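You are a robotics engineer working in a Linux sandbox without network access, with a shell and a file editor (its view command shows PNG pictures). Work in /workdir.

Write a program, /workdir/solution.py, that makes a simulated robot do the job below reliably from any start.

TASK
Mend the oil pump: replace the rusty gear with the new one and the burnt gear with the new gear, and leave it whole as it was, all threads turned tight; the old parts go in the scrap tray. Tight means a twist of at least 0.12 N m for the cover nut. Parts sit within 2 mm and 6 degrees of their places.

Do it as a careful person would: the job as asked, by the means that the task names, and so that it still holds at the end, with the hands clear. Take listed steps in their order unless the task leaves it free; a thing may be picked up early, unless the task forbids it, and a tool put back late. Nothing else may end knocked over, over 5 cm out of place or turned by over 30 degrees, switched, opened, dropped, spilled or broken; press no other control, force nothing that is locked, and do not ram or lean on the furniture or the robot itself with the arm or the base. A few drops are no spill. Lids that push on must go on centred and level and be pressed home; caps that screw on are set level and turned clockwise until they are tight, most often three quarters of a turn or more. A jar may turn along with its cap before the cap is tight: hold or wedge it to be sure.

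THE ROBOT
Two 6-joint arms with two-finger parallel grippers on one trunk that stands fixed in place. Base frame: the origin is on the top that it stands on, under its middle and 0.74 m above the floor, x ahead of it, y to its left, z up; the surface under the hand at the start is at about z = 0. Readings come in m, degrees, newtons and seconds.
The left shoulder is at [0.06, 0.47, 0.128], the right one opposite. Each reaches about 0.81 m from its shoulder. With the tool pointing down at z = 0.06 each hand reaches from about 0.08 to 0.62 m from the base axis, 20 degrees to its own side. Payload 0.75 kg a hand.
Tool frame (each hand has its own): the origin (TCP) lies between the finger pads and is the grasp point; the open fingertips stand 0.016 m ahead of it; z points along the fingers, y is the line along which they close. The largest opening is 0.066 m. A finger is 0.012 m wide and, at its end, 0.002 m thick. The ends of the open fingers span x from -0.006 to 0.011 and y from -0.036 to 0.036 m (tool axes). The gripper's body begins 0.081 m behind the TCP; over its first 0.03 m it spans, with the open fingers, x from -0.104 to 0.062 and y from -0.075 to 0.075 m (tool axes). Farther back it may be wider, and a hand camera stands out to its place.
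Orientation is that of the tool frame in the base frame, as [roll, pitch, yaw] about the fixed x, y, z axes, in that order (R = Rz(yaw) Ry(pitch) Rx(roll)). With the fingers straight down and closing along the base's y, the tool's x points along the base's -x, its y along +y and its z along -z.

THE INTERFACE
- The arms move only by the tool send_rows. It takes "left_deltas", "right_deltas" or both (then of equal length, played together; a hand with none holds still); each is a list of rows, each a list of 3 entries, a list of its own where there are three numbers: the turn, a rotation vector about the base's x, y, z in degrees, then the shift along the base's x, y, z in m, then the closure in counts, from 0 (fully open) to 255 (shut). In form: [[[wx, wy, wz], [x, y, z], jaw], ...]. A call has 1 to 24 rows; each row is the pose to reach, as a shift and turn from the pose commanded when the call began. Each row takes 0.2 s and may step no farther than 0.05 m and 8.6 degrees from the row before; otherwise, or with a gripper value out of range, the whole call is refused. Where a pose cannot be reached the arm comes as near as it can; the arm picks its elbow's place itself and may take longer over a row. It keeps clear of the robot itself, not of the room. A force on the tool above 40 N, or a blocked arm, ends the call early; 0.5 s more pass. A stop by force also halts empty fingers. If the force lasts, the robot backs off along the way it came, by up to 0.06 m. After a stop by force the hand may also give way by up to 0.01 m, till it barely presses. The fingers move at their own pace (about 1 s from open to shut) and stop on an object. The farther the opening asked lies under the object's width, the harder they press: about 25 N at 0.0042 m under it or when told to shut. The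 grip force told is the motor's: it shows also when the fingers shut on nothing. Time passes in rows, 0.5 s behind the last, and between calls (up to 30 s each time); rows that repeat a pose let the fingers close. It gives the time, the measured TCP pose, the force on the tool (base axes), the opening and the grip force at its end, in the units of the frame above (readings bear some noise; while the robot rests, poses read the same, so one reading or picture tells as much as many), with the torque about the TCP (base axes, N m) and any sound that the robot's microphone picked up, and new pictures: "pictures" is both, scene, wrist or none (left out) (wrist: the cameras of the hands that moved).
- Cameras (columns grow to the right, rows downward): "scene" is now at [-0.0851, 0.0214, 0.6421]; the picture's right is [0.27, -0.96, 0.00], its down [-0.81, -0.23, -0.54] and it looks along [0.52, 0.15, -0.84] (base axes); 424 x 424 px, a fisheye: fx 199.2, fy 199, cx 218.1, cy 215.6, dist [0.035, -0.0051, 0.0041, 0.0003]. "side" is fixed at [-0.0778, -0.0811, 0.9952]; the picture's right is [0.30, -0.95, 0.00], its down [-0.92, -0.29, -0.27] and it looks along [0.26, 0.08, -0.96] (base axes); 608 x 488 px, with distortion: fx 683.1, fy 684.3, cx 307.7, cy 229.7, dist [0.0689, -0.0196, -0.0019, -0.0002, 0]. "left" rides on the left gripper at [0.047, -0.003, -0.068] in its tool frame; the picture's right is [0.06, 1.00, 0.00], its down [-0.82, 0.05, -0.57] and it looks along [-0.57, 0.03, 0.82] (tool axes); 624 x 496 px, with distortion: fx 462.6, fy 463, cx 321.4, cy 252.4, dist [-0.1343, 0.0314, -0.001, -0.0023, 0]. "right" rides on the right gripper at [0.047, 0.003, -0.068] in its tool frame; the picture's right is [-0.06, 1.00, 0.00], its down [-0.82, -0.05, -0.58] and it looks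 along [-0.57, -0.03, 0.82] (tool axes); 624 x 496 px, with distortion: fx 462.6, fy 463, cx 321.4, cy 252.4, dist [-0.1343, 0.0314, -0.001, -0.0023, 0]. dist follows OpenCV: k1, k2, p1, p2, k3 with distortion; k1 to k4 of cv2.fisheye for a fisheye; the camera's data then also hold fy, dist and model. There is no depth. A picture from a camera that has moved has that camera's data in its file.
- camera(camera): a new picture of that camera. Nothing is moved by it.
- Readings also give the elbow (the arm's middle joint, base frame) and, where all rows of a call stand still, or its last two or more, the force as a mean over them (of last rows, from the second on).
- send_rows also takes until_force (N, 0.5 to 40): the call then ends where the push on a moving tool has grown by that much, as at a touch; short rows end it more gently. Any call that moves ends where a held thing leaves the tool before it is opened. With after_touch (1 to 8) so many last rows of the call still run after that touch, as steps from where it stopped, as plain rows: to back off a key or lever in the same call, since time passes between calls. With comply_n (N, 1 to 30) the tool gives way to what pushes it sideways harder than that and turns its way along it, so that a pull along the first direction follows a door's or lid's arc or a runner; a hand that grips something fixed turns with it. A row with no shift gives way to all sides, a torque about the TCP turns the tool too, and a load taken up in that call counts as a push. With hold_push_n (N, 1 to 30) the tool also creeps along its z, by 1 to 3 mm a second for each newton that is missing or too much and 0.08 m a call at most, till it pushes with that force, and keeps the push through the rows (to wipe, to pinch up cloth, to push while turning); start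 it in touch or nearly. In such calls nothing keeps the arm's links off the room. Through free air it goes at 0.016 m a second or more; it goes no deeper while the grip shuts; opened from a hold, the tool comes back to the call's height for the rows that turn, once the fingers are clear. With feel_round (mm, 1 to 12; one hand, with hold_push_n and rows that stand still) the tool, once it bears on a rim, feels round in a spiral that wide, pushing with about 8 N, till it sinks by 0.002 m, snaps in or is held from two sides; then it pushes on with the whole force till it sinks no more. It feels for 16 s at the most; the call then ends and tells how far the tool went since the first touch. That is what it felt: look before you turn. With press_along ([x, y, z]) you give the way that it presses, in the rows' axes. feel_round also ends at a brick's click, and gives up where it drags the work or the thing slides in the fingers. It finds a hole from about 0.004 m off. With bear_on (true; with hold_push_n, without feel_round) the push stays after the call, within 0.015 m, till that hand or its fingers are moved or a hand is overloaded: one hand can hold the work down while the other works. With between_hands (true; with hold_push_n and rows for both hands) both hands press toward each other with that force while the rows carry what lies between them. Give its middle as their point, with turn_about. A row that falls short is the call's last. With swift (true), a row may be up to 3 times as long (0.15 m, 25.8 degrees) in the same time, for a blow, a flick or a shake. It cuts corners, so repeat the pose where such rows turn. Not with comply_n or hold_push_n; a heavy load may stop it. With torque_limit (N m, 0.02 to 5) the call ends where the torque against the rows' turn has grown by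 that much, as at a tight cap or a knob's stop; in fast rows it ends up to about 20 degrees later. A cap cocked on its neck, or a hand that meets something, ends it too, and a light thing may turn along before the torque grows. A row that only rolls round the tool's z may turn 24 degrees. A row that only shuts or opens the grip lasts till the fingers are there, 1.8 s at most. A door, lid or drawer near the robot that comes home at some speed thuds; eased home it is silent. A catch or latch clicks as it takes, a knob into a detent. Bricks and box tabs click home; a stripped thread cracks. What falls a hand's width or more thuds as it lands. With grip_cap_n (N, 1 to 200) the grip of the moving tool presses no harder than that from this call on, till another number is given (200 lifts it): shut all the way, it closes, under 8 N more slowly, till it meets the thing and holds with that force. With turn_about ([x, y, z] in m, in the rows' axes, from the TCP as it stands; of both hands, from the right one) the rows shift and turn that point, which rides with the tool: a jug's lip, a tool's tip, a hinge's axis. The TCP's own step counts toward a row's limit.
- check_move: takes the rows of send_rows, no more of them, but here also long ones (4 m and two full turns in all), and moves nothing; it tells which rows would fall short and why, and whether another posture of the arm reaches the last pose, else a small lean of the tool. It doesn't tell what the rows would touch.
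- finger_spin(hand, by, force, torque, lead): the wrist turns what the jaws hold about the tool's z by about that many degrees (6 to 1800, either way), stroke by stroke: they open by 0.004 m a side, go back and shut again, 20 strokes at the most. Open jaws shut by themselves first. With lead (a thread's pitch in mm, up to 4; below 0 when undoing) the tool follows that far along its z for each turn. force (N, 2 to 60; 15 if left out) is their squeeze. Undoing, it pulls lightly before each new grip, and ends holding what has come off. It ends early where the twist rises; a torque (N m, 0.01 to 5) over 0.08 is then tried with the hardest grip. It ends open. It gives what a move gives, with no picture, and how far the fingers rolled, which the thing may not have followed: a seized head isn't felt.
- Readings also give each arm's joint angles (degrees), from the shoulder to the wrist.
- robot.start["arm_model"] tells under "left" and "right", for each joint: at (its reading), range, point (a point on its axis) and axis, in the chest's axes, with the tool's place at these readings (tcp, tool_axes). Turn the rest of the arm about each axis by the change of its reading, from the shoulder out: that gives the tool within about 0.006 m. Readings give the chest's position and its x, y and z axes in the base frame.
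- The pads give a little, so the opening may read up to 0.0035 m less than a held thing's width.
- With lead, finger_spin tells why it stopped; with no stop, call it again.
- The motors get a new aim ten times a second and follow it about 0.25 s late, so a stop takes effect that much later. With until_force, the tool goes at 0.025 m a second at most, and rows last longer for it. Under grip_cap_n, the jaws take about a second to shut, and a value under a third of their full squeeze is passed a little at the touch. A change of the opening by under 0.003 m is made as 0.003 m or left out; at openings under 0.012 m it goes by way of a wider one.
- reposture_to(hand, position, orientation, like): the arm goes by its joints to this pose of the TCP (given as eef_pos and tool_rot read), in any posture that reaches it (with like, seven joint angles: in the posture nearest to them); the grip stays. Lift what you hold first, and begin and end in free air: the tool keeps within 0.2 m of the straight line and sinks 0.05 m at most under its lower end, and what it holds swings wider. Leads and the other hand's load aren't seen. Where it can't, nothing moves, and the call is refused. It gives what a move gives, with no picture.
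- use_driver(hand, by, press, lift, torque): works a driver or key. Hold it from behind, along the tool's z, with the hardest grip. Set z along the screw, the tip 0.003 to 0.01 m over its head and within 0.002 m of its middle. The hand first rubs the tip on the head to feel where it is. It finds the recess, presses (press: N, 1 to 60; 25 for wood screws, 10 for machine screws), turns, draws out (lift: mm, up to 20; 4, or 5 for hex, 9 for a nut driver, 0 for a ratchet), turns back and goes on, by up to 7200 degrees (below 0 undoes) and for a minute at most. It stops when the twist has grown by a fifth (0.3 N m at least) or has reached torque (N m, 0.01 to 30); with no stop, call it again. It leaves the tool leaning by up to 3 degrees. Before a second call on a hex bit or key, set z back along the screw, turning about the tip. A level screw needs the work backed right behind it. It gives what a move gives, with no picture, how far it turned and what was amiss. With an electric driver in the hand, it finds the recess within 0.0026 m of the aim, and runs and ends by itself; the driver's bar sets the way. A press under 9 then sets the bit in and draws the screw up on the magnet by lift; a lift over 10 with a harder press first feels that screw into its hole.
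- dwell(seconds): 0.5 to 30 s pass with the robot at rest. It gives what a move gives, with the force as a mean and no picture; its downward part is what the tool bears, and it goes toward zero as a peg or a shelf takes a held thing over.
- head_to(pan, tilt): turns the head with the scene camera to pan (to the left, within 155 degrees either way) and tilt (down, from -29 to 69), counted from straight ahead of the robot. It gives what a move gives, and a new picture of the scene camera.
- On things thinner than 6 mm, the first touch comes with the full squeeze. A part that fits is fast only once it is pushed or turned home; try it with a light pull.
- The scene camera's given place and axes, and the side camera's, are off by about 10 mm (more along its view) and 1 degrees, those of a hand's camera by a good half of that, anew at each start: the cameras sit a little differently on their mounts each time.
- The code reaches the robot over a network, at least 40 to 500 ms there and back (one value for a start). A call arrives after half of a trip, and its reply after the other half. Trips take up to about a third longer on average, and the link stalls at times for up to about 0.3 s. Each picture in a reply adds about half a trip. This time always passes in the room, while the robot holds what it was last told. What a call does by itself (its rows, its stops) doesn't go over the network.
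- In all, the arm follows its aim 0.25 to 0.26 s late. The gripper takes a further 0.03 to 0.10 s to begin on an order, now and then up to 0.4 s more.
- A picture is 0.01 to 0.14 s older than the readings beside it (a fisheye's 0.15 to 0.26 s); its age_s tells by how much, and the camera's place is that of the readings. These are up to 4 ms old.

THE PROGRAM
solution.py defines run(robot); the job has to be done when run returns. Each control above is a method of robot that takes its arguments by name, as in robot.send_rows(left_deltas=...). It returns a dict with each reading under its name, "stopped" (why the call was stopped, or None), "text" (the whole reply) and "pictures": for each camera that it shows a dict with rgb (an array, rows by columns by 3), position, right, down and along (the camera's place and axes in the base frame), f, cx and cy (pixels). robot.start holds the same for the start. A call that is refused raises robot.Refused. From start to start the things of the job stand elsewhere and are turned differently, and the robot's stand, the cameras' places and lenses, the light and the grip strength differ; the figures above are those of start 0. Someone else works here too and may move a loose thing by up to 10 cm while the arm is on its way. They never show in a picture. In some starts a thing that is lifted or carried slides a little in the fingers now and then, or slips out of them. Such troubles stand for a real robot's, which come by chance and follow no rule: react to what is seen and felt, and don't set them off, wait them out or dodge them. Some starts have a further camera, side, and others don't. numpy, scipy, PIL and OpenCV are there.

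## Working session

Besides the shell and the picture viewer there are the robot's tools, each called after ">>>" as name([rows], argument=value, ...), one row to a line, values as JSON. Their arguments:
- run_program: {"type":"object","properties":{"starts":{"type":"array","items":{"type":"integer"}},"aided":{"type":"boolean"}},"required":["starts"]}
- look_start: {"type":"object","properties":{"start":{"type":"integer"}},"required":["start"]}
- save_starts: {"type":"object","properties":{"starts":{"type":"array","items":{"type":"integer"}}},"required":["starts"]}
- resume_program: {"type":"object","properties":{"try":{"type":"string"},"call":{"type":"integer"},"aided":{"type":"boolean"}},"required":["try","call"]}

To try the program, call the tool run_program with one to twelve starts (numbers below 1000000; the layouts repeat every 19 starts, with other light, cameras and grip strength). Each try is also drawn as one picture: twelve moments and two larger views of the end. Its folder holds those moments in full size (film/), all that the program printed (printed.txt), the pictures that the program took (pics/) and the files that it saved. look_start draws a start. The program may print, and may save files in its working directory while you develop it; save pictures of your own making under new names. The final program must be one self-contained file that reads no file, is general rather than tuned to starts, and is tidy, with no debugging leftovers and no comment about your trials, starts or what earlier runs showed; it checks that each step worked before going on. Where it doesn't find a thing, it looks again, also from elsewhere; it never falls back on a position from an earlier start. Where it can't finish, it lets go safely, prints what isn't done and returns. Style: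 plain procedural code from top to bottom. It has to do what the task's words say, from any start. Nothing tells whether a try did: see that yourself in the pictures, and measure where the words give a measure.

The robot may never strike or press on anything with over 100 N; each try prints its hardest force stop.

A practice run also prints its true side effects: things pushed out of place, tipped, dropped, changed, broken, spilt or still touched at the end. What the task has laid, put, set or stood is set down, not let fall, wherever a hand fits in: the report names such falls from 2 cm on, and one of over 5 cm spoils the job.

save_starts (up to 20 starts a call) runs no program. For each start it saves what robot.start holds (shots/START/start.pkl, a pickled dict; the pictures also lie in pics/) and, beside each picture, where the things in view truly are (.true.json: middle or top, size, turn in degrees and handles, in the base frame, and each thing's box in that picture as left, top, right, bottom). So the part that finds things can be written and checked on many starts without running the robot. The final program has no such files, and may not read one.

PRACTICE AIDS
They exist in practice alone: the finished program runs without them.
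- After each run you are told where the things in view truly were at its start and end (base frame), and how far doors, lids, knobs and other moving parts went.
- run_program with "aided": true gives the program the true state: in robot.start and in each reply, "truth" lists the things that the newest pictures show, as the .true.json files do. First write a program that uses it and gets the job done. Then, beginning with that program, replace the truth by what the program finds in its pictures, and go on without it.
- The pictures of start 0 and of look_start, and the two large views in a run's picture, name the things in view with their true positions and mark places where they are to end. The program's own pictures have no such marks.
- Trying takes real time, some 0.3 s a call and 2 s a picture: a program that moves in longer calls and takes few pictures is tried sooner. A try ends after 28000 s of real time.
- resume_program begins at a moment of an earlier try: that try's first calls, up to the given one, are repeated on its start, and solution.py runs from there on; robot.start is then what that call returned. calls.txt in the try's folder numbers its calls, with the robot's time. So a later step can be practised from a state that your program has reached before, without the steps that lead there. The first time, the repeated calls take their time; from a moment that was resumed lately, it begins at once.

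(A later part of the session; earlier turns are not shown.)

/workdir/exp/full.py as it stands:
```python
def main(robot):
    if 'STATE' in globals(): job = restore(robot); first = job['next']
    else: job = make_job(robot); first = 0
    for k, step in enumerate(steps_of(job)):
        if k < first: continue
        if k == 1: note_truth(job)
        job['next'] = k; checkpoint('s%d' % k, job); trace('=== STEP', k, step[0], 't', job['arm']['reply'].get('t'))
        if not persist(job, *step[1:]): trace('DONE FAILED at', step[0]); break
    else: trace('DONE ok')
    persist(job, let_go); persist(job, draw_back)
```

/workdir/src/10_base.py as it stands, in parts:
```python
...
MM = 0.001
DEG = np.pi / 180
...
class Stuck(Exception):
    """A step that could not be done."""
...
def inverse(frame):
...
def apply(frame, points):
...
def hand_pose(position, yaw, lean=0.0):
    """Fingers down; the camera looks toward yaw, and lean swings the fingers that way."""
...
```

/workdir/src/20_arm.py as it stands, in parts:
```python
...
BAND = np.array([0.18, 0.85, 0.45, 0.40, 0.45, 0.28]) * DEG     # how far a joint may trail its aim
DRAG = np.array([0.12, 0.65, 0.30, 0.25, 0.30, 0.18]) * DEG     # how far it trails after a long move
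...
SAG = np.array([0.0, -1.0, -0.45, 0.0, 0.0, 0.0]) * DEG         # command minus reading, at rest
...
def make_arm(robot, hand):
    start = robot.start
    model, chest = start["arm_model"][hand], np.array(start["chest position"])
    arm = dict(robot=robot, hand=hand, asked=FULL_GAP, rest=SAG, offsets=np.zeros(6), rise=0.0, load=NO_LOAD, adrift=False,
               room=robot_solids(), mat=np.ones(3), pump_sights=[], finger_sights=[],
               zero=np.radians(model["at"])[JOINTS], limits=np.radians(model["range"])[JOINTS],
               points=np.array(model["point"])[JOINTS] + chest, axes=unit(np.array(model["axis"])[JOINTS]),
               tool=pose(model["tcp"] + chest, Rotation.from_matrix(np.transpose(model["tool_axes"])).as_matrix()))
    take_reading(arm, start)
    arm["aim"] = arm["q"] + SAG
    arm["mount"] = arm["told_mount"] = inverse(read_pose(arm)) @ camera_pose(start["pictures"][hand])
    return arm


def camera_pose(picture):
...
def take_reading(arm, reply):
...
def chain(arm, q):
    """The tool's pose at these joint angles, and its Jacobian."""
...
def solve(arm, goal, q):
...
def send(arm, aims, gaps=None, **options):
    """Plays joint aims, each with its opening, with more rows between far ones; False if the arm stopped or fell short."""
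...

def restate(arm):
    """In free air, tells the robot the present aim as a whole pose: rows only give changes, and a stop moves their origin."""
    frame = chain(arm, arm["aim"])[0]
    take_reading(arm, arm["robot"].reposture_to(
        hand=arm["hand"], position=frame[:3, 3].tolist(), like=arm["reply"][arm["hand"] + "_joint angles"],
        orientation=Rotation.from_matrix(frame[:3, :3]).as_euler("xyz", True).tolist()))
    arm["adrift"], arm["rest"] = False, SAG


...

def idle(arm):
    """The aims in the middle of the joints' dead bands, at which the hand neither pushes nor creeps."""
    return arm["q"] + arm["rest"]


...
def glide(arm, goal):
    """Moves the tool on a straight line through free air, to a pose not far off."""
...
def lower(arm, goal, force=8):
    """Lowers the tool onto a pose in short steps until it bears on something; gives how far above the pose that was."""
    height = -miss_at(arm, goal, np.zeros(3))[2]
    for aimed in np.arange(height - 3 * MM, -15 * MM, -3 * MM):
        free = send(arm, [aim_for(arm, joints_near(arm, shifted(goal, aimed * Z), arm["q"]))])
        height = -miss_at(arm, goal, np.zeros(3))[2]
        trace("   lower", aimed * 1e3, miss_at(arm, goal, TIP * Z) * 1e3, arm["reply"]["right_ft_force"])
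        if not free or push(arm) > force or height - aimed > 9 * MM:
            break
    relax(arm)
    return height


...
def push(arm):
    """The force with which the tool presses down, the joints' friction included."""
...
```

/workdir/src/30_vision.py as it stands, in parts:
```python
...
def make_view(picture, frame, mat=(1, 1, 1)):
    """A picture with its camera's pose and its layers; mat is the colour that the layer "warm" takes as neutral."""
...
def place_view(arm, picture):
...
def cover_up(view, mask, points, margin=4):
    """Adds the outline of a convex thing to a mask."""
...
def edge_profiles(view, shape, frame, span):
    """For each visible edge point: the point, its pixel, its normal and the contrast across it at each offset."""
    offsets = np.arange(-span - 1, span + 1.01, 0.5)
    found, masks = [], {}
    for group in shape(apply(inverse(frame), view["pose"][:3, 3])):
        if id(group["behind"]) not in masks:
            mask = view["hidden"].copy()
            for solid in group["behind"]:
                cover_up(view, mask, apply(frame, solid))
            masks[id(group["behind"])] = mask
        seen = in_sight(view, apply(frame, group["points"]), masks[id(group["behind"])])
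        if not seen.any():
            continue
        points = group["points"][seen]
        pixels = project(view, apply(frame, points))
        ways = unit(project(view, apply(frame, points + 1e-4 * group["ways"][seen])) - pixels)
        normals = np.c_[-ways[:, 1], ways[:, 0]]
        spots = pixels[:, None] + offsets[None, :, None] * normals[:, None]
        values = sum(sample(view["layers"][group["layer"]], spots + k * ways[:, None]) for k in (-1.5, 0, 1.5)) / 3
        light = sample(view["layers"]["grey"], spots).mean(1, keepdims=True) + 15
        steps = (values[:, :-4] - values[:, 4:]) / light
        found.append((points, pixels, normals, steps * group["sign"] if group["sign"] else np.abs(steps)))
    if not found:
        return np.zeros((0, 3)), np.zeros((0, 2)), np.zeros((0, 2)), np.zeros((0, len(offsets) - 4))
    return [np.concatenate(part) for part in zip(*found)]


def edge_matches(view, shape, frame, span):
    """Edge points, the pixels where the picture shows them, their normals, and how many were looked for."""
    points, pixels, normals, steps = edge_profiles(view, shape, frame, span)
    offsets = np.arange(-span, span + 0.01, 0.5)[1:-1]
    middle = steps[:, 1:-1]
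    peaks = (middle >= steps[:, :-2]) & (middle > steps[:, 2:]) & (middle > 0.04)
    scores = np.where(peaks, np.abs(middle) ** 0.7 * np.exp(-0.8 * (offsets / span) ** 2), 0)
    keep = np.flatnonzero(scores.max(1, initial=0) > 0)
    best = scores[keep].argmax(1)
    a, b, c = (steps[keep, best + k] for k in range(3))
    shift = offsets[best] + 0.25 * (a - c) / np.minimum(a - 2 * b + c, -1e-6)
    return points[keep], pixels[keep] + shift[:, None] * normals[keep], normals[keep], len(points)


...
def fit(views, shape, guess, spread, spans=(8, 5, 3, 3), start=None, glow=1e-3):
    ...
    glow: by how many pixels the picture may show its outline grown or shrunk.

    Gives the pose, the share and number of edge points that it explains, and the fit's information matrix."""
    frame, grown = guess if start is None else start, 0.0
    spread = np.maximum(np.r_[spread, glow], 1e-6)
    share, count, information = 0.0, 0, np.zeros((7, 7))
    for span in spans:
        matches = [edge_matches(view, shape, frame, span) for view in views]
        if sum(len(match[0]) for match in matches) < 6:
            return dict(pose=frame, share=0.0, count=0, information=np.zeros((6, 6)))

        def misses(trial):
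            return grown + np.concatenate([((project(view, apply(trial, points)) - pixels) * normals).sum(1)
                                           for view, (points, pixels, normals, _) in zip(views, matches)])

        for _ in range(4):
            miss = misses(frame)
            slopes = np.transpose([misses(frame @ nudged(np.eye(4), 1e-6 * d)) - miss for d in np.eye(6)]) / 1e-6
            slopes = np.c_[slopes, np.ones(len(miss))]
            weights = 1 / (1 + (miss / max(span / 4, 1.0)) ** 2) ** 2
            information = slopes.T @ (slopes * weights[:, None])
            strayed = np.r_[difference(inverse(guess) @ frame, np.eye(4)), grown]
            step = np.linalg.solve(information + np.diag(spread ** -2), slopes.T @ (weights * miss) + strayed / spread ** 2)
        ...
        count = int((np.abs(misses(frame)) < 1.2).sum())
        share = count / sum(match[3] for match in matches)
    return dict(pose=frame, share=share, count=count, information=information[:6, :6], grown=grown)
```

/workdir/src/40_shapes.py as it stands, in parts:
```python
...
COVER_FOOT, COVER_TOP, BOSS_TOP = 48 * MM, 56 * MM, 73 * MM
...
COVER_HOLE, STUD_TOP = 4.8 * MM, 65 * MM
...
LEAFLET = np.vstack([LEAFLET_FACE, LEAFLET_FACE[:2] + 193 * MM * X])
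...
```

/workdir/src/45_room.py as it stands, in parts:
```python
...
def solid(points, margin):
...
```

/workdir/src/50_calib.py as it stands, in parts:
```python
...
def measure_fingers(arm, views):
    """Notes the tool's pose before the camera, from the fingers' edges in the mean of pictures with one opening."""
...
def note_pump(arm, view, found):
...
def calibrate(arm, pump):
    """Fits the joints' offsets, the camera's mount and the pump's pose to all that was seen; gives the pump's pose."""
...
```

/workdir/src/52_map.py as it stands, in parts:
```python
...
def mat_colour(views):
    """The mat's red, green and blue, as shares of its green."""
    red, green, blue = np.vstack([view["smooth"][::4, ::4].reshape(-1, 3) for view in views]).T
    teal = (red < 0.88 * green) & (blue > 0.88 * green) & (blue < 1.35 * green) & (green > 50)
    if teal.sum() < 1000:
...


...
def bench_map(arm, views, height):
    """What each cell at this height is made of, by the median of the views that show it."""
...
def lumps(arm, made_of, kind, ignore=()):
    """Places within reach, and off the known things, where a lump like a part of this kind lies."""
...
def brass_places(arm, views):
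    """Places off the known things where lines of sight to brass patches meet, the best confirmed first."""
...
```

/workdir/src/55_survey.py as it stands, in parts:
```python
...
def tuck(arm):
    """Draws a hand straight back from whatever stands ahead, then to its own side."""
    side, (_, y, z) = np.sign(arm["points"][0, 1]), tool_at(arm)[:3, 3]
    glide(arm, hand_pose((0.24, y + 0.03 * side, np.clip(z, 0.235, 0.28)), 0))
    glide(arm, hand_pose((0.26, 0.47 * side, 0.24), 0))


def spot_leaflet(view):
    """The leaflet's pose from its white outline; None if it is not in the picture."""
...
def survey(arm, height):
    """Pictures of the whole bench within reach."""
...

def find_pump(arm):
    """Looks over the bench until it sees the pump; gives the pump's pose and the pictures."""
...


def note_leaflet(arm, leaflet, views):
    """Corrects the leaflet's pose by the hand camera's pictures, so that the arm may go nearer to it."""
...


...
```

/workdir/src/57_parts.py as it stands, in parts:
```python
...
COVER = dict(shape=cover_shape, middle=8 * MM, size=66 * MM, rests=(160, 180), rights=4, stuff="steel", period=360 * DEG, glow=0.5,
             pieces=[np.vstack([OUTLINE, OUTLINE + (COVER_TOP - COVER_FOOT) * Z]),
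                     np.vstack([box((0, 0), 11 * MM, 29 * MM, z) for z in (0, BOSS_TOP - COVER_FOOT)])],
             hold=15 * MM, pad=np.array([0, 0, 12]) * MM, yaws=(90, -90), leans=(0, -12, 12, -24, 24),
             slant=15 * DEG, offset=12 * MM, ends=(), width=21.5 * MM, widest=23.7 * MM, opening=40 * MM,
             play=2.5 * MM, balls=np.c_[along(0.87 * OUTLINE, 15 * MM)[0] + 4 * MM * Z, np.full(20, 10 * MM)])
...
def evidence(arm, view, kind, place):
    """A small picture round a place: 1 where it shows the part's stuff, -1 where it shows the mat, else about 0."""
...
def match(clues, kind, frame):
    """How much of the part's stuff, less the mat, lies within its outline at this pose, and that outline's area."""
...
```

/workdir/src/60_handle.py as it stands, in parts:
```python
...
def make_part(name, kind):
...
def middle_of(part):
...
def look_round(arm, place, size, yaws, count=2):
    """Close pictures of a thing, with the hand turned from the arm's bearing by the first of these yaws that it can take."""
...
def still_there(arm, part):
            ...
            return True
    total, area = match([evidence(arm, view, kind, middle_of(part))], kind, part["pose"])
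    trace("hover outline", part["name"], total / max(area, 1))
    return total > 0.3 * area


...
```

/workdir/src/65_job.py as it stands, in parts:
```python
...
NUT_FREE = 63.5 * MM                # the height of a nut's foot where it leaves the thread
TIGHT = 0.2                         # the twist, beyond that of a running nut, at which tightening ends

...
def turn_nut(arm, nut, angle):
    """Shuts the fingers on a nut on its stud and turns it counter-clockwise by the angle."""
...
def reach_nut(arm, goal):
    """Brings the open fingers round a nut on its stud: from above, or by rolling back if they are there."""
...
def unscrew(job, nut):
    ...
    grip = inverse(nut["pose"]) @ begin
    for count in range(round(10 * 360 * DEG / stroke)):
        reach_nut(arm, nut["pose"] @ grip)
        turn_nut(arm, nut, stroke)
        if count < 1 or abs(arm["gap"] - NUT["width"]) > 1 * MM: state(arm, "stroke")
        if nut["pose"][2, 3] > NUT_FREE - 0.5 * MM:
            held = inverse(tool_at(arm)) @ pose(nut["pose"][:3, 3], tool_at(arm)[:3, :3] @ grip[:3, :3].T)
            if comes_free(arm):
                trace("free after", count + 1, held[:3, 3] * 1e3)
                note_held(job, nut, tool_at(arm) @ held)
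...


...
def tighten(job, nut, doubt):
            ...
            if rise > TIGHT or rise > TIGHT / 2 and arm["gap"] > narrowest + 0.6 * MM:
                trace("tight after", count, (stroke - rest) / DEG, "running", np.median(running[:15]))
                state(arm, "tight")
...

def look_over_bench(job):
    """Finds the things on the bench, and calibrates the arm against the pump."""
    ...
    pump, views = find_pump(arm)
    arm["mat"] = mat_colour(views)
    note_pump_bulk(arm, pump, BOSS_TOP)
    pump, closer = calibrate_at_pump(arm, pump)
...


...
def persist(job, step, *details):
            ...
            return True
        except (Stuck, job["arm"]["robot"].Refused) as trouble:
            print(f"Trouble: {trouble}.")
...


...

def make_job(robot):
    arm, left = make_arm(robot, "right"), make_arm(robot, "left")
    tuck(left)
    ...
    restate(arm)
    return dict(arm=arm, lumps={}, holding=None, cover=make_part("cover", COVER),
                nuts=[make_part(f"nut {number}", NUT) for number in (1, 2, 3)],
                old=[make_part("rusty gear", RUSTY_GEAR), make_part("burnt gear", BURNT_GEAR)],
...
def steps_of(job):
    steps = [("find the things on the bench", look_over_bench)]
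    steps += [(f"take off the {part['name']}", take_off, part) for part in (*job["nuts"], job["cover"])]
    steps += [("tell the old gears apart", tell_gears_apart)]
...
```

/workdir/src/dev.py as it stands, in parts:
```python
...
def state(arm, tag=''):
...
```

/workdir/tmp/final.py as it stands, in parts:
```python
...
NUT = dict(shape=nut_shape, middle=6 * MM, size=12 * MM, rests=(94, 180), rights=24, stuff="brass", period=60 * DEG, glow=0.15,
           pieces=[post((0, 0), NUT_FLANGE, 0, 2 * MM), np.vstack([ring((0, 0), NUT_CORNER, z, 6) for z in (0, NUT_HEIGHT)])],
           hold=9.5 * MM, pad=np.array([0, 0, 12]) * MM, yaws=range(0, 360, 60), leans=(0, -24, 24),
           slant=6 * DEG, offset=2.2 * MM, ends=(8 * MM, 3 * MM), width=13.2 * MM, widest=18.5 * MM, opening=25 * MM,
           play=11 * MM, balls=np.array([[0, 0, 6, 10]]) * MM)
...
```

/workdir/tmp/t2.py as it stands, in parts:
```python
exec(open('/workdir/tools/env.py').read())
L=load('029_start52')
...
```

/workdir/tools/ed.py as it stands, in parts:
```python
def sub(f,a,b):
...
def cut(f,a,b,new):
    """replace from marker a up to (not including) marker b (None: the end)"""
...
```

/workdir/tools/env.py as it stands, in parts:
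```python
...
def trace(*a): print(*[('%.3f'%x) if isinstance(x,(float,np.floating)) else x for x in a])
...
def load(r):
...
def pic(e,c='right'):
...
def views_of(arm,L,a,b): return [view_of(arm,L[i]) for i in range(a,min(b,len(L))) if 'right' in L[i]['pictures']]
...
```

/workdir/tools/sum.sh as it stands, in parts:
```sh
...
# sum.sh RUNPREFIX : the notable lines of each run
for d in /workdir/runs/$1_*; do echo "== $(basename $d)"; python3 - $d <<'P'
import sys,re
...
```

```bash
cd /workdir && cat > tmp/e1.py <<'E'
exec(open('/workdir/tools/ed.py').read())
cut('20_arm.py','def restate(arm):','def idle(arm):','''def restate(arm, frame):
    """In free air, gives the robot a whole pose close by as its aim: rows only give changes, and a stop moves their origin."""
    take_reading(arm, arm["robot"].reposture_to(
        hand=arm["hand"], position=frame[:3, 3].tolist(), like=arm["reply"][arm["hand"] + "_joint angles"],
        orientation=Rotation.from_matrix(frame[:3, :3]).as_euler("xyz", True).tolist()))
    arm["aim"], arm["adrift"], arm["rest"] = solve(arm, frame, arm["q"]), False, SAG


def move(arm, aims):
    """Plays aims in free air, and learns from the lag where the middle of each joint's dead band lies."""
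    before = arm["q"]
    if not send(arm, aims):
        raise Stuck(arm["reply"]["stopped"] or "the arm fell short of a pose")
    lag, moved = arm["aim"] - arm["q"], arm["q"] - before
    if (np.abs(lag - arm["rest"]) > BAND + 0.7 * DEG).any(): trace("  LAG", (lag - arm["rest"]) / DEG, arm["reply"][arm["hand"] + "_ft_force"])
    rest = np.where(np.abs(moved) > 1.5 * DEG, 0.5 * (arm["rest"] + lag - np.sign(moved) * DRAG), arm["rest"])
    arm["rest"] = np.clip(np.clip(rest, lag - BAND, lag + BAND), SAG - 1.6 * DEG, SAG + 1.6 * DEG)


''')
sub('45_room.py','        restate(arm)\n','        restate(arm, chain(arm, arm["aim"])[0])\n')
sub('55_survey.py','''    glide(arm, hand_pose((0.24, y + 0.03 * side, np.clip(z, 0.235, 0.28)), 0))
''','''    restate(arm, hand_pose((0.24, y + 0.03 * side, np.clip(z + 0.01, 0.245, 0.28)), 0))
''')
cut('65_job.py','def make_job(robot):','    return dict(arm=arm','''def make_job(robot):
''')
sub('65_job.py','''    return dict(arm=arm, lumps={}, holding=None, cover=make_part("cover", COVER),
''','''    return dict(arm=make_arm(robot, "right"), lumps={}, holding=None, cover=make_part("cover", COVER),
''')
sub('65_job.py','''def look_over_bench(job):''','''def clear_the_view(job):
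    """Draws both hands back from over the bench."""
    right, left = job["arm"], make_arm(job["arm"]["robot"], "left")
    take_reading(left, right["reply"])
    tuck(left)
    take_reading(right, left["reply"])
    tuck(right)


def look_over_bench(job):''')
sub('65_job.py','''    steps = [("find the things on the bench", look_over_bench)]
''','''    steps = [("draw the hands back", clear_the_view), ("find the things on the bench", look_over_bench)]
''')
sub('65_job.py','except (Stuck, job["arm"]["robot"].Refused) as trouble:','except (Stuck, ValueError, job["arm"]["robot"].Refused) as trouble:')
cut('55_survey.py','def find_pump(arm):','def note_leaflet(','''def pump_sights(views):
    return [(view, found) for view, found in zip(views, map(spot_pump, views)) if found is not None]


def find_pump(arm):
    """Looks over the bench, and closer at what shines like brass, until it sees the pump; gives its pose and the pictures."""
    views = []
    for height in (0.22, 0.18):
        views += survey(arm, height)
        if not arm["finger_sights"] and measure_fingers(arm, views):
            arm["mount"] = inverse(arm["finger_sights"][-1]["pose"])
        views = [place_view(arm, view) for view in views]
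        sights, places = pump_sights(views), np.reshape(brass_places(arm, views), (-1, 3))
        for place in places[:4]:
            if not sights:
                middle = places[np.linalg.norm(places - place, axis=1) < 0.11].mean(0)
                views += look_round(arm, np.r_[middle[:2], STUD_TOP], 0.1, (0, -45, 45, 90, -90), 3)
                sights = pump_sights(views[-3:])
        trace("sights", len(views), [(round(s[1]["share"], 2), s[1]["count"]) for s in sights])
        if sights and arm["finger_sights"]:
            for view, found in sights:
                note_pump(arm, view, found)
            return calibrate(arm, sights[0][1]["pose"]), views
    raise Stuck("the pump is not to be found")


''')
sub('60_handle.py','    return total > 0.3 * area\n','    return total >= 0\n')
sub('60_handle.py','''    total, area = match([evidence(arm, view, kind, middle_of(part))], kind, part["pose"])
    trace("hover outline", part["name"], total / max(area, 1))
    return total >= 0
''','''    trace("hover outline", part["name"], np.divide(*match([evidence(arm, view, kind, middle_of(part))], kind, part["pose"])))
    return match([evidence(arm, view, kind, middle_of(part))], kind, part["pose"])[0] >= 0
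''')
sub('20_arm.py','np.arange(height - 3 * MM, -15 * MM, -3 * MM)','np.arange(height - 3 * MM, -24 * MM, -3 * MM)')
sub('20_arm.py','push(arm) > force or height - aimed > 9 * MM:','push(arm) > force:')
sub('30_vision.py','''            for solid in group["behind"]:
                cover_up(view, mask, apply(frame, solid))''','''            for corners in group["behind"]:
                cover_up(view, mask, apply(frame, corners))''')
sub('30_vision.py','''    peaks = (middle >= steps[:, :-2]) & (middle > steps[:, 2:]) & (middle > 0.04)
    scores = np.where(peaks,''','''    crests = (middle >= steps[:, :-2]) & (middle > steps[:, 2:]) & (middle > 0.04)
    scores = np.where(crests,''')
sub('30_vision.py','sum(len(match[0]) for match in matches)','sum(len(found[0]) for found in matches)')
sub('30_vision.py','sum(match[3] for match in matches)','sum(found[3] for found in matches)')
s=open('/workdir/exp/full.py').read().replace('if k == 1:','if k == 2:').replace("'s%d' % k","'s%d' % (k - 1)").replace("'=== STEP', k,","'=== STEP', k - 1,"); open('/workdir/exp/full.py','w').write(s)
E
python tmp/e1.py; cat > tmp/t.py <<'E'
exec(open('/workdir/tools/env.py').read())
run='029_start53'; L=load(run)
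class R: pass
r=R(); r.start=dict(L[0],pictures={c:pic(L[0],c) for c in L[0]['pictures']}); arm=make_arm(r,'right')
arm['room']['leaflet']=solid(apply(spot_leaflet(make_view(pic(L[6],'scene'),camera_pose(L[6]['pictures']['scene']))),LEAFLET),.025)
V=views_of(arm,L,7,37); print(np.array(brass_places(arm,V))*1e3)
print(brass_places(arm,V[:2]) if 0 else '')
try: print(brass_places(arm,V[:1]))
except Exception as e: print('ERR',repr(e))
E
python tmp/t.py
```

```text
leaflet 0.151 0.712
[[ 116.89 -132.79   62.  ]
 [ 198.61 -314.44   46.  ]
 [ 317.25 -213.27   56.  ]
 [ 207.9  -340.68    6.  ]
 [ 191.92 -255.53    6.  ]
 [ 183.66 -261.34    6.  ]
 [  90.7  -112.72    6.  ]
 [ 133.5   -10.46    6.  ]
 [ 121.77    6.15    6.  ]
 [ 186.14  -63.99    6.  ]
 [ 216.87 -268.12    6.  ]
 [ 219.74 -247.53    6.  ]
 [ 203.    -45.11    6.  ]
 [ 466.99 -693.95    6.  ]
 [ 219.23 -688.31    6.  ]
 [ 348.59 -687.41    6.  ]
 [ 212.76 -379.27    6.  ]
 [ 115.84  -96.24    6.  ]
 [ 230.78  -33.07    6.  ]
 [ 145.41  -90.32    6.  ]]

[array([ 0.47, -0.69,  0.01]), array([ 0.22, -0.69,  0.01]), array([ 0.2 , -0.3 ,  0.01]), array([ 0.2 , -0.34,  0.01])]
```

```bash
cd /workdir && cat > tmp/t.py <<'E'
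exec(open('/workdir/tools/env.py').read())
def trace(*a): pass
import os
for run in sorted(glob.glob('runs/02[489]_*/log.pkl')):
    run=run.split('/')[1]; L=load(run)
    if len(L)<50: continue
    class R: pass
    r=R(); r.start=dict(L[0],pictures={c:pic(L[0],c) for c in L[0]['pictures']}); arm=make_arm(r,'right')
    e=[e for e in L[1:10] if 'scene' in e['pictures']][0]
    arm['room']['leaflet']=solid(apply(spot_leaflet(make_view(pic(e,'scene'),camera_pose(e['pictures']['scene']))),LEAFLET),.025)
    V=views_of(arm,L,5,45)[:10]; arm['mat']=mat_colour(V); V=[place_view(arm,v) for v in V]
    tr=[t['centre'] for e in L[:40] for t in e.get('truth') or [] if t['name']=='pump cover' and 'centre' in t][0]
    P=lumps(arm,bench_map(arm,V,COVER_TOP),COVER)
    print(run,[((p-tr)[:2]*1e3).round().tolist() for p in P],'3-nut sights',len(pump_sights(V)))
E
python tmp/t.py
```

```text
024_start0 [[-11.0, 9.0]] 3-nut sights 1
024_start8 [[-5.0, -12.0]] 3-nut sights 2
028_start1 [[-21.0, 17.0]] 3-nut sights 2
028_start10 [[-8.0, -10.0]] 3-nut sights 2
028_start13 [[-5.0, -10.0]] 3-nut sights 2
028_start16 [[-3.0, -3.0]] 3-nut sights 2
028_start3 [[-0.0, -14.0]] 3-nut sights 3
028_start4 [[-2.0, -12.0]] 3-nut sights 2
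029_start44 [[-33.0, -2.0], [115.0, -97.0], [-66.0, 172.0]] 3-nut sights 1
029_start50 [[-16.0, 9.0]] 3-nut sights 1
029_start52 [[-14.0, -2.0]] 3-nut sights 2
029_start53 [[12.0, -27.0]] 3-nut sights 0
029_start56 [[-4.0, -13.0]] 3-nut sights 1
```

```bash
cd /workdir && cat > tmp/e1.py <<'E'
exec(open('/workdir/tools/ed.py').read())
cut('55_survey.py','def find_pump(arm):','        trace("sights"','''def find_pump(arm):
    """Looks over the bench, and closer at what is like the cover, until it sees the pump; gives its pose and the pictures."""
    views = []
    for height in (0.22, 0.18):
        views += survey(arm, height)
        arm["mat"] = mat_colour(views)
        if not arm["finger_sights"] and measure_fingers(arm, views):
            arm["mount"] = inverse(arm["finger_sights"][-1]["pose"])
        views = [place_view(arm, view) for view in views]
        sights = pump_sights(views)
        for place in lumps(arm, bench_map(arm, views, COVER_TOP), COVER):
            if not sights:
                views += look_round(arm, place + COVER_TOP * Z, 0.11, (0, -45, 45, 90, -90), 3)
                sights = pump_sights(views[-3:])
''')
sub('65_job.py','''    arm["mat"] = mat_colour(views)
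''','')
sub('52_map.py','''    red, green, blue = np.vstack([view["smooth"][::4, ::4].reshape(-1, 3) for view in views]).T
''','''    red, green, blue = np.reshape([view["smooth"][::4, ::4] for view in views], (-1, 3)).T
''')
sub('65_job.py','''    for count in range(round(10 * 360 * DEG / stroke)):
        reach_nut(arm, nut["pose"] @ grip)
        turn_nut(arm, nut, stroke)
        if count < 1 or abs(arm["gap"] - NUT["width"]) > 1 * MM: state(arm, "stroke")
''','''    for _ in range(round(MOST_TURN / stroke)):
        reach_nut(arm, nut["pose"] @ grip)
        turn_nut(arm, nut, stroke)
        if _ < 1 or abs(arm["gap"] - NUT["width"]) > 1 * MM: state(arm, "stroke")
''')
sub('65_job.py','trace("free after", count + 1,','trace("free after", _ + 1,')
sub('65_job.py','''    for count in range(round(10 * 360 * DEG / stroke)):''','''    for _ in range(round(MOST_TURN / stroke)):''')
sub('65_job.py','trace("tight after", count,','trace("tight after", _,')
sub('65_job.py','''TIGHT = 0.2 ''','''MOST_TURN = 10 * 360 * DEG          # far more than the thread is long
TIGHT = 0.2 ''')
E
python tmp/e1.py; python tools/final.py tmp/final.py | grep -v "{'z'}"; python tools/build.py exp/full.py; sed -i 's#^for d in /workdir/runs/$1_\*; do#for d in /workdir/runs/$1_*; do [ -f $d/trace.txt ] || continue;#' tools/sum.sh; du -sh runs | cat
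```

```text
unused top-level: []
finger_shape unused {'eye'} undefined  shadows 
gear_shape unused {'eye'} undefined  shadows 
leaflet_shape unused {'eye'} undefined  shadows 
lines 2030 longest 137
781M	runs
```

>>> run_program(starts=[55,53,38,45,39,47], aided=true)

```text
start 55: the program ran to its end; ended at 1446 s after 960 calls; force stops 0; side effects: none; picture: runs/030_start55/film.png
truly, at the start (base frame, m): new gear middle [0.062, -0.271, 0.026], turned -154.0 degrees; new gear middle [0.273, -0.177, 0.026], turned 63.0 degrees; pump cover middle [0.186, -0.07, 0.061], turned -90.0 degrees; cover nut middle [0.15, -0.023, 0.063], turned -90.0 degrees; cover nut middle [0.15, -0.117, 0.063], turned -90.0 degrees; cover nut middle [0.222, -0.07, 0.063], turned -90.0 degrees; scrap tray top [0.214, 0.208, 0.004], turned -119.0 degrees; leaflet middle [0.44, -0.066, 0.133], turned -95.0 degrees; gear rack middle [0.245, -0.29, 0.01], turned -90.0 degrees; spanner middle [0.45, -0.47, 0.004], turned -30.0 degrees; scrap tray middle [0.214, 0.208, 0.014], turned -119.0 degrees
truly, at the end (base frame, m): new gear middle [0.18, -0.052, 0.042], turned -131.0 degrees; new gear middle [0.18, -0.088, 0.042], turned 38.0 degrees; pump cover middle [0.186, -0.07, 0.061], turned -90.0 degrees; cover nut middle [0.15, -0.023, 0.063], turned 19.0 degrees; cover nut middle [0.15, -0.117, 0.063], turned 21.0 degrees; cover nut middle [0.222, -0.07, 0.063], turned -96.0 degrees; rusty gear middle [0.233, 0.25, 0.027], turned -132.0 degrees; burnt gear middle [0.19, 0.182, 0.027], turned -31.0 degrees; scrap tray top [0.214, 0.208, 0.004], turned -119.0 degrees; gear rack middle [0.245, -0.29, 0.01], turned -90.0 degrees; spanner middle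 [0.45, -0.47, 0.004], turned -30.0 degrees; scrap tray middle [0.214, 0.208, 0.014], turned -119.0 degrees
[956|956] DONE ok

start 53: the program ran to its end; ended at 1446 s after 937 calls; force stops 0; side effects: none; picture: runs/030_start53/film.png
truly, at the start (base frame, m): new gear middle [0.084, -0.224, 0.026], turned 117.0 degrees; new gear middle [0.231, -0.153, 0.026], turned 126.0 degrees; pump cover middle [0.136, -0.07, 0.061], turned -90.0 degrees; cover nut middle [0.1, -0.023, 0.063], turned -90.0 degrees; cover nut middle [0.1, -0.117, 0.063], turned -90.0 degrees; cover nut middle [0.172, -0.07, 0.063], turned -90.0 degrees; scrap tray top [0.072, 0.192, 0.004], turned -64.0 degrees; gear rack middle [0.195, -0.29, 0.01], turned -90.0 degrees; spanner middle [0.4, -0.47, 0.004], turned -30.0 degrees; leaflet middle [0.401, -0.03, 0.133], turned -94.0 degrees
truly, at the end (base frame, m): new gear middle [0.13, -0.088, 0.042], turned 108.0 degrees; new gear middle [0.13, -0.052, 0.042], turned -162.0 degrees; pump cover middle [0.136, -0.069, 0.061], turned -90.0 degrees; cover nut middle [0.1, -0.023, 0.063], turned -152.0 degrees; cover nut middle [0.1, -0.117, 0.063], turned -36.0 degrees; cover nut middle [0.172, -0.07, 0.063], turned -32.0 degrees; rusty gear middle [0.058, 0.235, 0.027], turned -107.0 degrees; burnt gear middle [0.091, 0.169, 0.027], turned -32.0 degrees; scrap tray top [0.072, 0.192, 0.004], turned -64.0 degrees; spanner middle [0.4, -0.47, 0.004], turned -30.0 degrees; gear rack middle [0.195, -0.29, 0.01], turned -90.0 degrees; scrap tray middle [0.072, 0.192, 0.014], turned -64.0 degrees
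[933|933] DONE ok

start 38: the program ran to its end; ended at 1580 s after 1196 calls; force stops 0; side effects: none; picture: runs/030_start38/film.png
truly, at the start (base frame, m): new gear middle [0.151, -0.031, 0.026], turned 170.0 degrees; new gear middle [0.433, -0.229, 0.02], turned 92.0 degrees; pump cover middle [0.286, -0.02, 0.061], turned -90.0 degrees; cover nut middle [0.25, 0.027, 0.063], turned -90.0 degrees; cover nut middle [0.25, -0.067, 0.063], turned -90.0 degrees; cover nut middle [0.322, -0.02, 0.063], turned -90.0 degrees; scrap tray top [0.248, 0.192, 0.004], turned -53.0 degrees; leaflet middle [0.513, 0.06, 0.133], turned -95.0 degrees; gear rack middle [0.344, -0.24, 0.01], turned -90.0 degrees; scrap tray middle [0.248, 0.192, 0.014], turned -53.0 degrees; spanner middle [0.55, -0.42, 0.004], turned -30.0 degrees
truly, at the end (base frame, m): new gear middle [0.28, -0.038, 0.042], turned 153.0 degrees; new gear middle [0.28, -0.002, 0.042], turned -61.0 degrees; pump cover middle [0.286, -0.02, 0.061], turned -90.0 degrees; cover nut middle [0.25, 0.027, 0.063], turned 27.0 degrees; cover nut middle [0.25, -0.067, 0.063], turned 80.0 degrees; cover nut middle [0.322, -0.02, 0.063], turned -3.0 degrees; rusty gear middle [0.223, 0.225, 0.027], turned -152.0 degrees; burnt gear middle [0.272, 0.177, 0.027], turned -77.0 degrees; scrap tray top [0.248, 0.192, 0.004], turned -53.0 degrees; gear rack middle [0.344, -0.24, 0.01], turned -90.0 degrees; scrap tray middle [0.248, 0.192, 0.014], turned -53.0 degrees; spanner middle [0.55, -0.42, 0.004], turned -30.0 degrees
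[1193|1193] DONE ok

start 45: the program ran to its end; ended at 1410 s after 950 calls; force stops 0; side effects: none; picture: runs/030_start45/film.png
truly, at the start (base frame, m): new gear middle [0.169, -0.223, 0.026], turned -173.0 degrees; new gear middle [0.529, -0.205, 0.026], turned 162.0 degrees; pump cover middle [0.286, -0.02, 0.061], turned -90.0 degrees; cover nut middle [0.25, 0.027, 0.063], turned -90.0 degrees; cover nut middle [0.25, -0.067, 0.063], turned -90.0 degrees; cover nut middle [0.322, -0.02, 0.063], turned -90.0 degrees; scrap tray top [0.259, 0.198, 0.004], turned -55.0 degrees; gear rack middle [0.345, -0.24, 0.01], turned -90.0 degrees; scrap tray middle [0.259, 0.198, 0.014], turned -55.0 degrees; leaflet middle [0.538, 0.065, 0.133], turned -79.0 degrees; spanner middle [0.55, -0.42, 0.004], turned -30.0 degrees
truly, at the end (base frame, m): new gear middle [0.28, -0.038, 0.042], turned 179.0 degrees; new gear middle [0.28, -0.002, 0.042], turned -16.0 degrees; pump cover middle [0.287, -0.02, 0.061], turned -90.0 degrees; cover nut middle [0.25, 0.027, 0.063], turned 28.0 degrees; cover nut middle [0.25, -0.067, 0.063], turned 25.0 degrees; cover nut middle [0.322, -0.02, 0.063], turned 86.0 degrees; rusty gear middle [0.239, 0.246, 0.027], turned -140.0 degrees; burnt gear middle [0.278, 0.181, 0.027], turned -81.0 degrees; scrap tray top [0.259, 0.198, 0.004], turned -55.0 degrees; gear rack middle [0.345, -0.24, 0.01], turned -90.0 degrees; scrap tray middle [0.259, 0.198, 0.014], turned -55.0 degrees; spanner middle [0.55, -0.42, 0.004], turned -30.0 degrees
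[947|947] DONE ok

start 39: the program ran to its end; ended at 1723 s after 1224 calls; force stops 0; side effects: none; picture: runs/030_start39/film.png
truly, at the start (base frame, m): new gear middle [0.148, -0.071, 0.026], turned -86.0 degrees; new gear middle [0.155, -0.152, 0.026], turned 172.0 degrees; pump cover middle [0.236, 0.03, 0.061], turned -90.0 degrees; cover nut middle [0.2, 0.077, 0.063], turned -90.0 degrees; cover nut middle [0.2, -0.017, 0.063], turned -90.0 degrees; cover nut middle [0.272, 0.03, 0.063], turned -90.0 degrees; scrap tray top [0.157, 0.25, 0.004], turned -117.0 degrees; leaflet middle [0.495, -0.024, 0.133], turned -88.0 degrees; gear rack middle [0.295, -0.19, 0.01], turned -90.0 degrees; scrap tray middle [0.157, 0.25, 0.014], turned -117.0 degrees; spanner middle [0.5, -0.37, 0.004], turned -30.0 degrees
truly, at the end (base frame, m): new gear middle [0.23, 0.012, 0.042], turned -107.0 degrees; new gear middle [0.23, 0.049, 0.042], turned -125.0 degrees; pump cover middle [0.236, 0.031, 0.061], turned -90.0 degrees; cover nut middle [0.2, 0.077, 0.063], turned 149.0 degrees; cover nut middle [0.2, -0.017, 0.063], turned -97.0 degrees; cover nut middle [0.272, 0.03, 0.063], turned -165.0 degrees; rusty gear middle [0.164, 0.288, 0.027], turned -153.0 degrees; burnt gear middle [0.142, 0.232, 0.027], turned -82.0 degrees; scrap tray top [0.157, 0.25, 0.004], turned -117.0 degrees; scrap tray middle [0.157, 0.25, 0.014], turned -117.0 degrees; spanner middle [0.5, -0.37, 0.004], turned -30.0 degrees; gear rack middle [0.295, -0.19, 0.01], turned -90.0 degrees
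[1221|1221] DONE ok

start 47: the program ran to its end; ended at 1561 s after 1044 calls; force stops 0; side effects: none; picture: runs/030_start47/film.png
truly, at the start (base frame, m): new gear middle [0.121, -0.111, 0.026], turned -49.0 degrees; new gear middle [0.296, -0.277, 0.026], turned 179.0 degrees; pump cover middle [0.336, -0.07, 0.061], turned -90.0 degrees; cover nut middle [0.3, -0.023, 0.063], turned -90.0 degrees; cover nut middle [0.3, -0.117, 0.063], turned -90.0 degrees; cover nut middle [0.372, -0.07, 0.063], turned -90.0 degrees; scrap tray top [0.32, 0.171, 0.004], turned -54.0 degrees; scrap tray middle [0.32, 0.171, 0.014], turned -54.0 degrees; gear rack middle [0.395, -0.29, 0.01], turned -90.0 degrees; leaflet middle [0.619, -0.042, 0.133], turned -89.0 degrees
truly, at the end (base frame, m): new gear middle [0.33, -0.088, 0.042], turned -64.0 degrees; new gear middle [0.33, -0.051, 0.042], turned -99.0 degrees; pump cover middle [0.337, -0.069, 0.061], turned -90.0 degrees; cover nut middle [0.3, -0.023, 0.063], turned 29.0 degrees; cover nut middle [0.3, -0.117, 0.063], turned 25.0 degrees; cover nut middle [0.372, -0.07, 0.063], turned -35.0 degrees; rusty gear middle [0.295, 0.205, 0.027], turned -160.0 degrees; burnt gear middle [0.342, 0.15, 0.027], turned -35.0 degrees; scrap tray top [0.32, 0.171, 0.004], turned -54.0 degrees; gear rack middle [0.395, -0.29, 0.01], turned -90.0 degrees; scrap tray middle [0.32, 0.171, 0.014], turned -54.0 degrees; spanner middle [0.6, -0.47, 0.004], turned -30.0 degrees
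[1041|1041] DONE ok
```

```bash
cd /workdir && tools/sum.sh 030 | cut -c1-200 | head -120; wc -l src/*
```

```text
== 030_start38
misfit1.047; F19; F19; F19; tray1/e51/l39; 520 standing 0.253 76 ; 520 standing 0.264 79 ; 520 lying [ 5. 127.25 20.25] -0.000 0.810 [(4393, 128), (4212, 39), (4030,; 528 lying [ 5. 126.5 20.25] -0.00
== 030_start39
misfit0.842; F19; F18; F19; tray-3/e50/l57; ins-0; tray-2/e51/l39; 644 hold new gear 2 0.694 59 [; ins0; ins-0; stud[0.1 0.2 0.1 ]; T17+5; stud[ 0.1 0.5 -0.3]; T17+10; stud[0.1 0.5 0.9]; T17+20
== 030_start45
misfit0.624; F19; F19; F19; tray-2/e55/l48; ins0; tray0/e56/l39; ins-1; 612 hold cover 0.500 27 [-0.75; ins-0; stud[-0.1 0.2 -0.1]; T17+5; stud[-0.1 0.4 0.0]; T17+10; stud[-0.2 0.1 0.1 ]; T17+10
== 030_start47
misfit0.655; F19; F18; F19; tray0/e51/l39; ins-1; tray-1/e59/l39; ins-5; ins-1; stud[0.1 0.5 0.3]; T17+5; stud[ 0.1 0.5 -0.0]; T17+10; stud[0.0 0.3 0.1]; T17+15
== 030_start53
misfit1.582; F19; F19; F18; tray1/e53/l39; ins-0; tray-2/e79/l39; ins-0; ins-0; stud[ 0.0 -0.0 -0.1]; T17+5; stud[0.4 0.3 0. ]; T17+10; stud[ 0.2 0.6 -0.1]; T17+5
== 030_start55
misfit1.035; F19; F19; F18; tray-1/e49/l48; ins0; tray-1/e69/l39; ins0; ins-0; stud[-0.1 0.0 1.3]; T17+15; stud[ 0.3 0.1 -0.2]; T17+15; stud[-0.0 0.8 0.6]; T17+10
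    91 src/10_base.py
   300 src/20_arm.py
   217 src/30_vision.py
    89 src/40_shapes.py
   156 src/45_room.py
   109 src/50_calib.py
   136 src/52_map.py
   166 src/55_survey.py
   147 src/57_parts.py
   304 src/60_handle.py
   353 src/65_job.py
    64 src/dev.py
  2132 total
```

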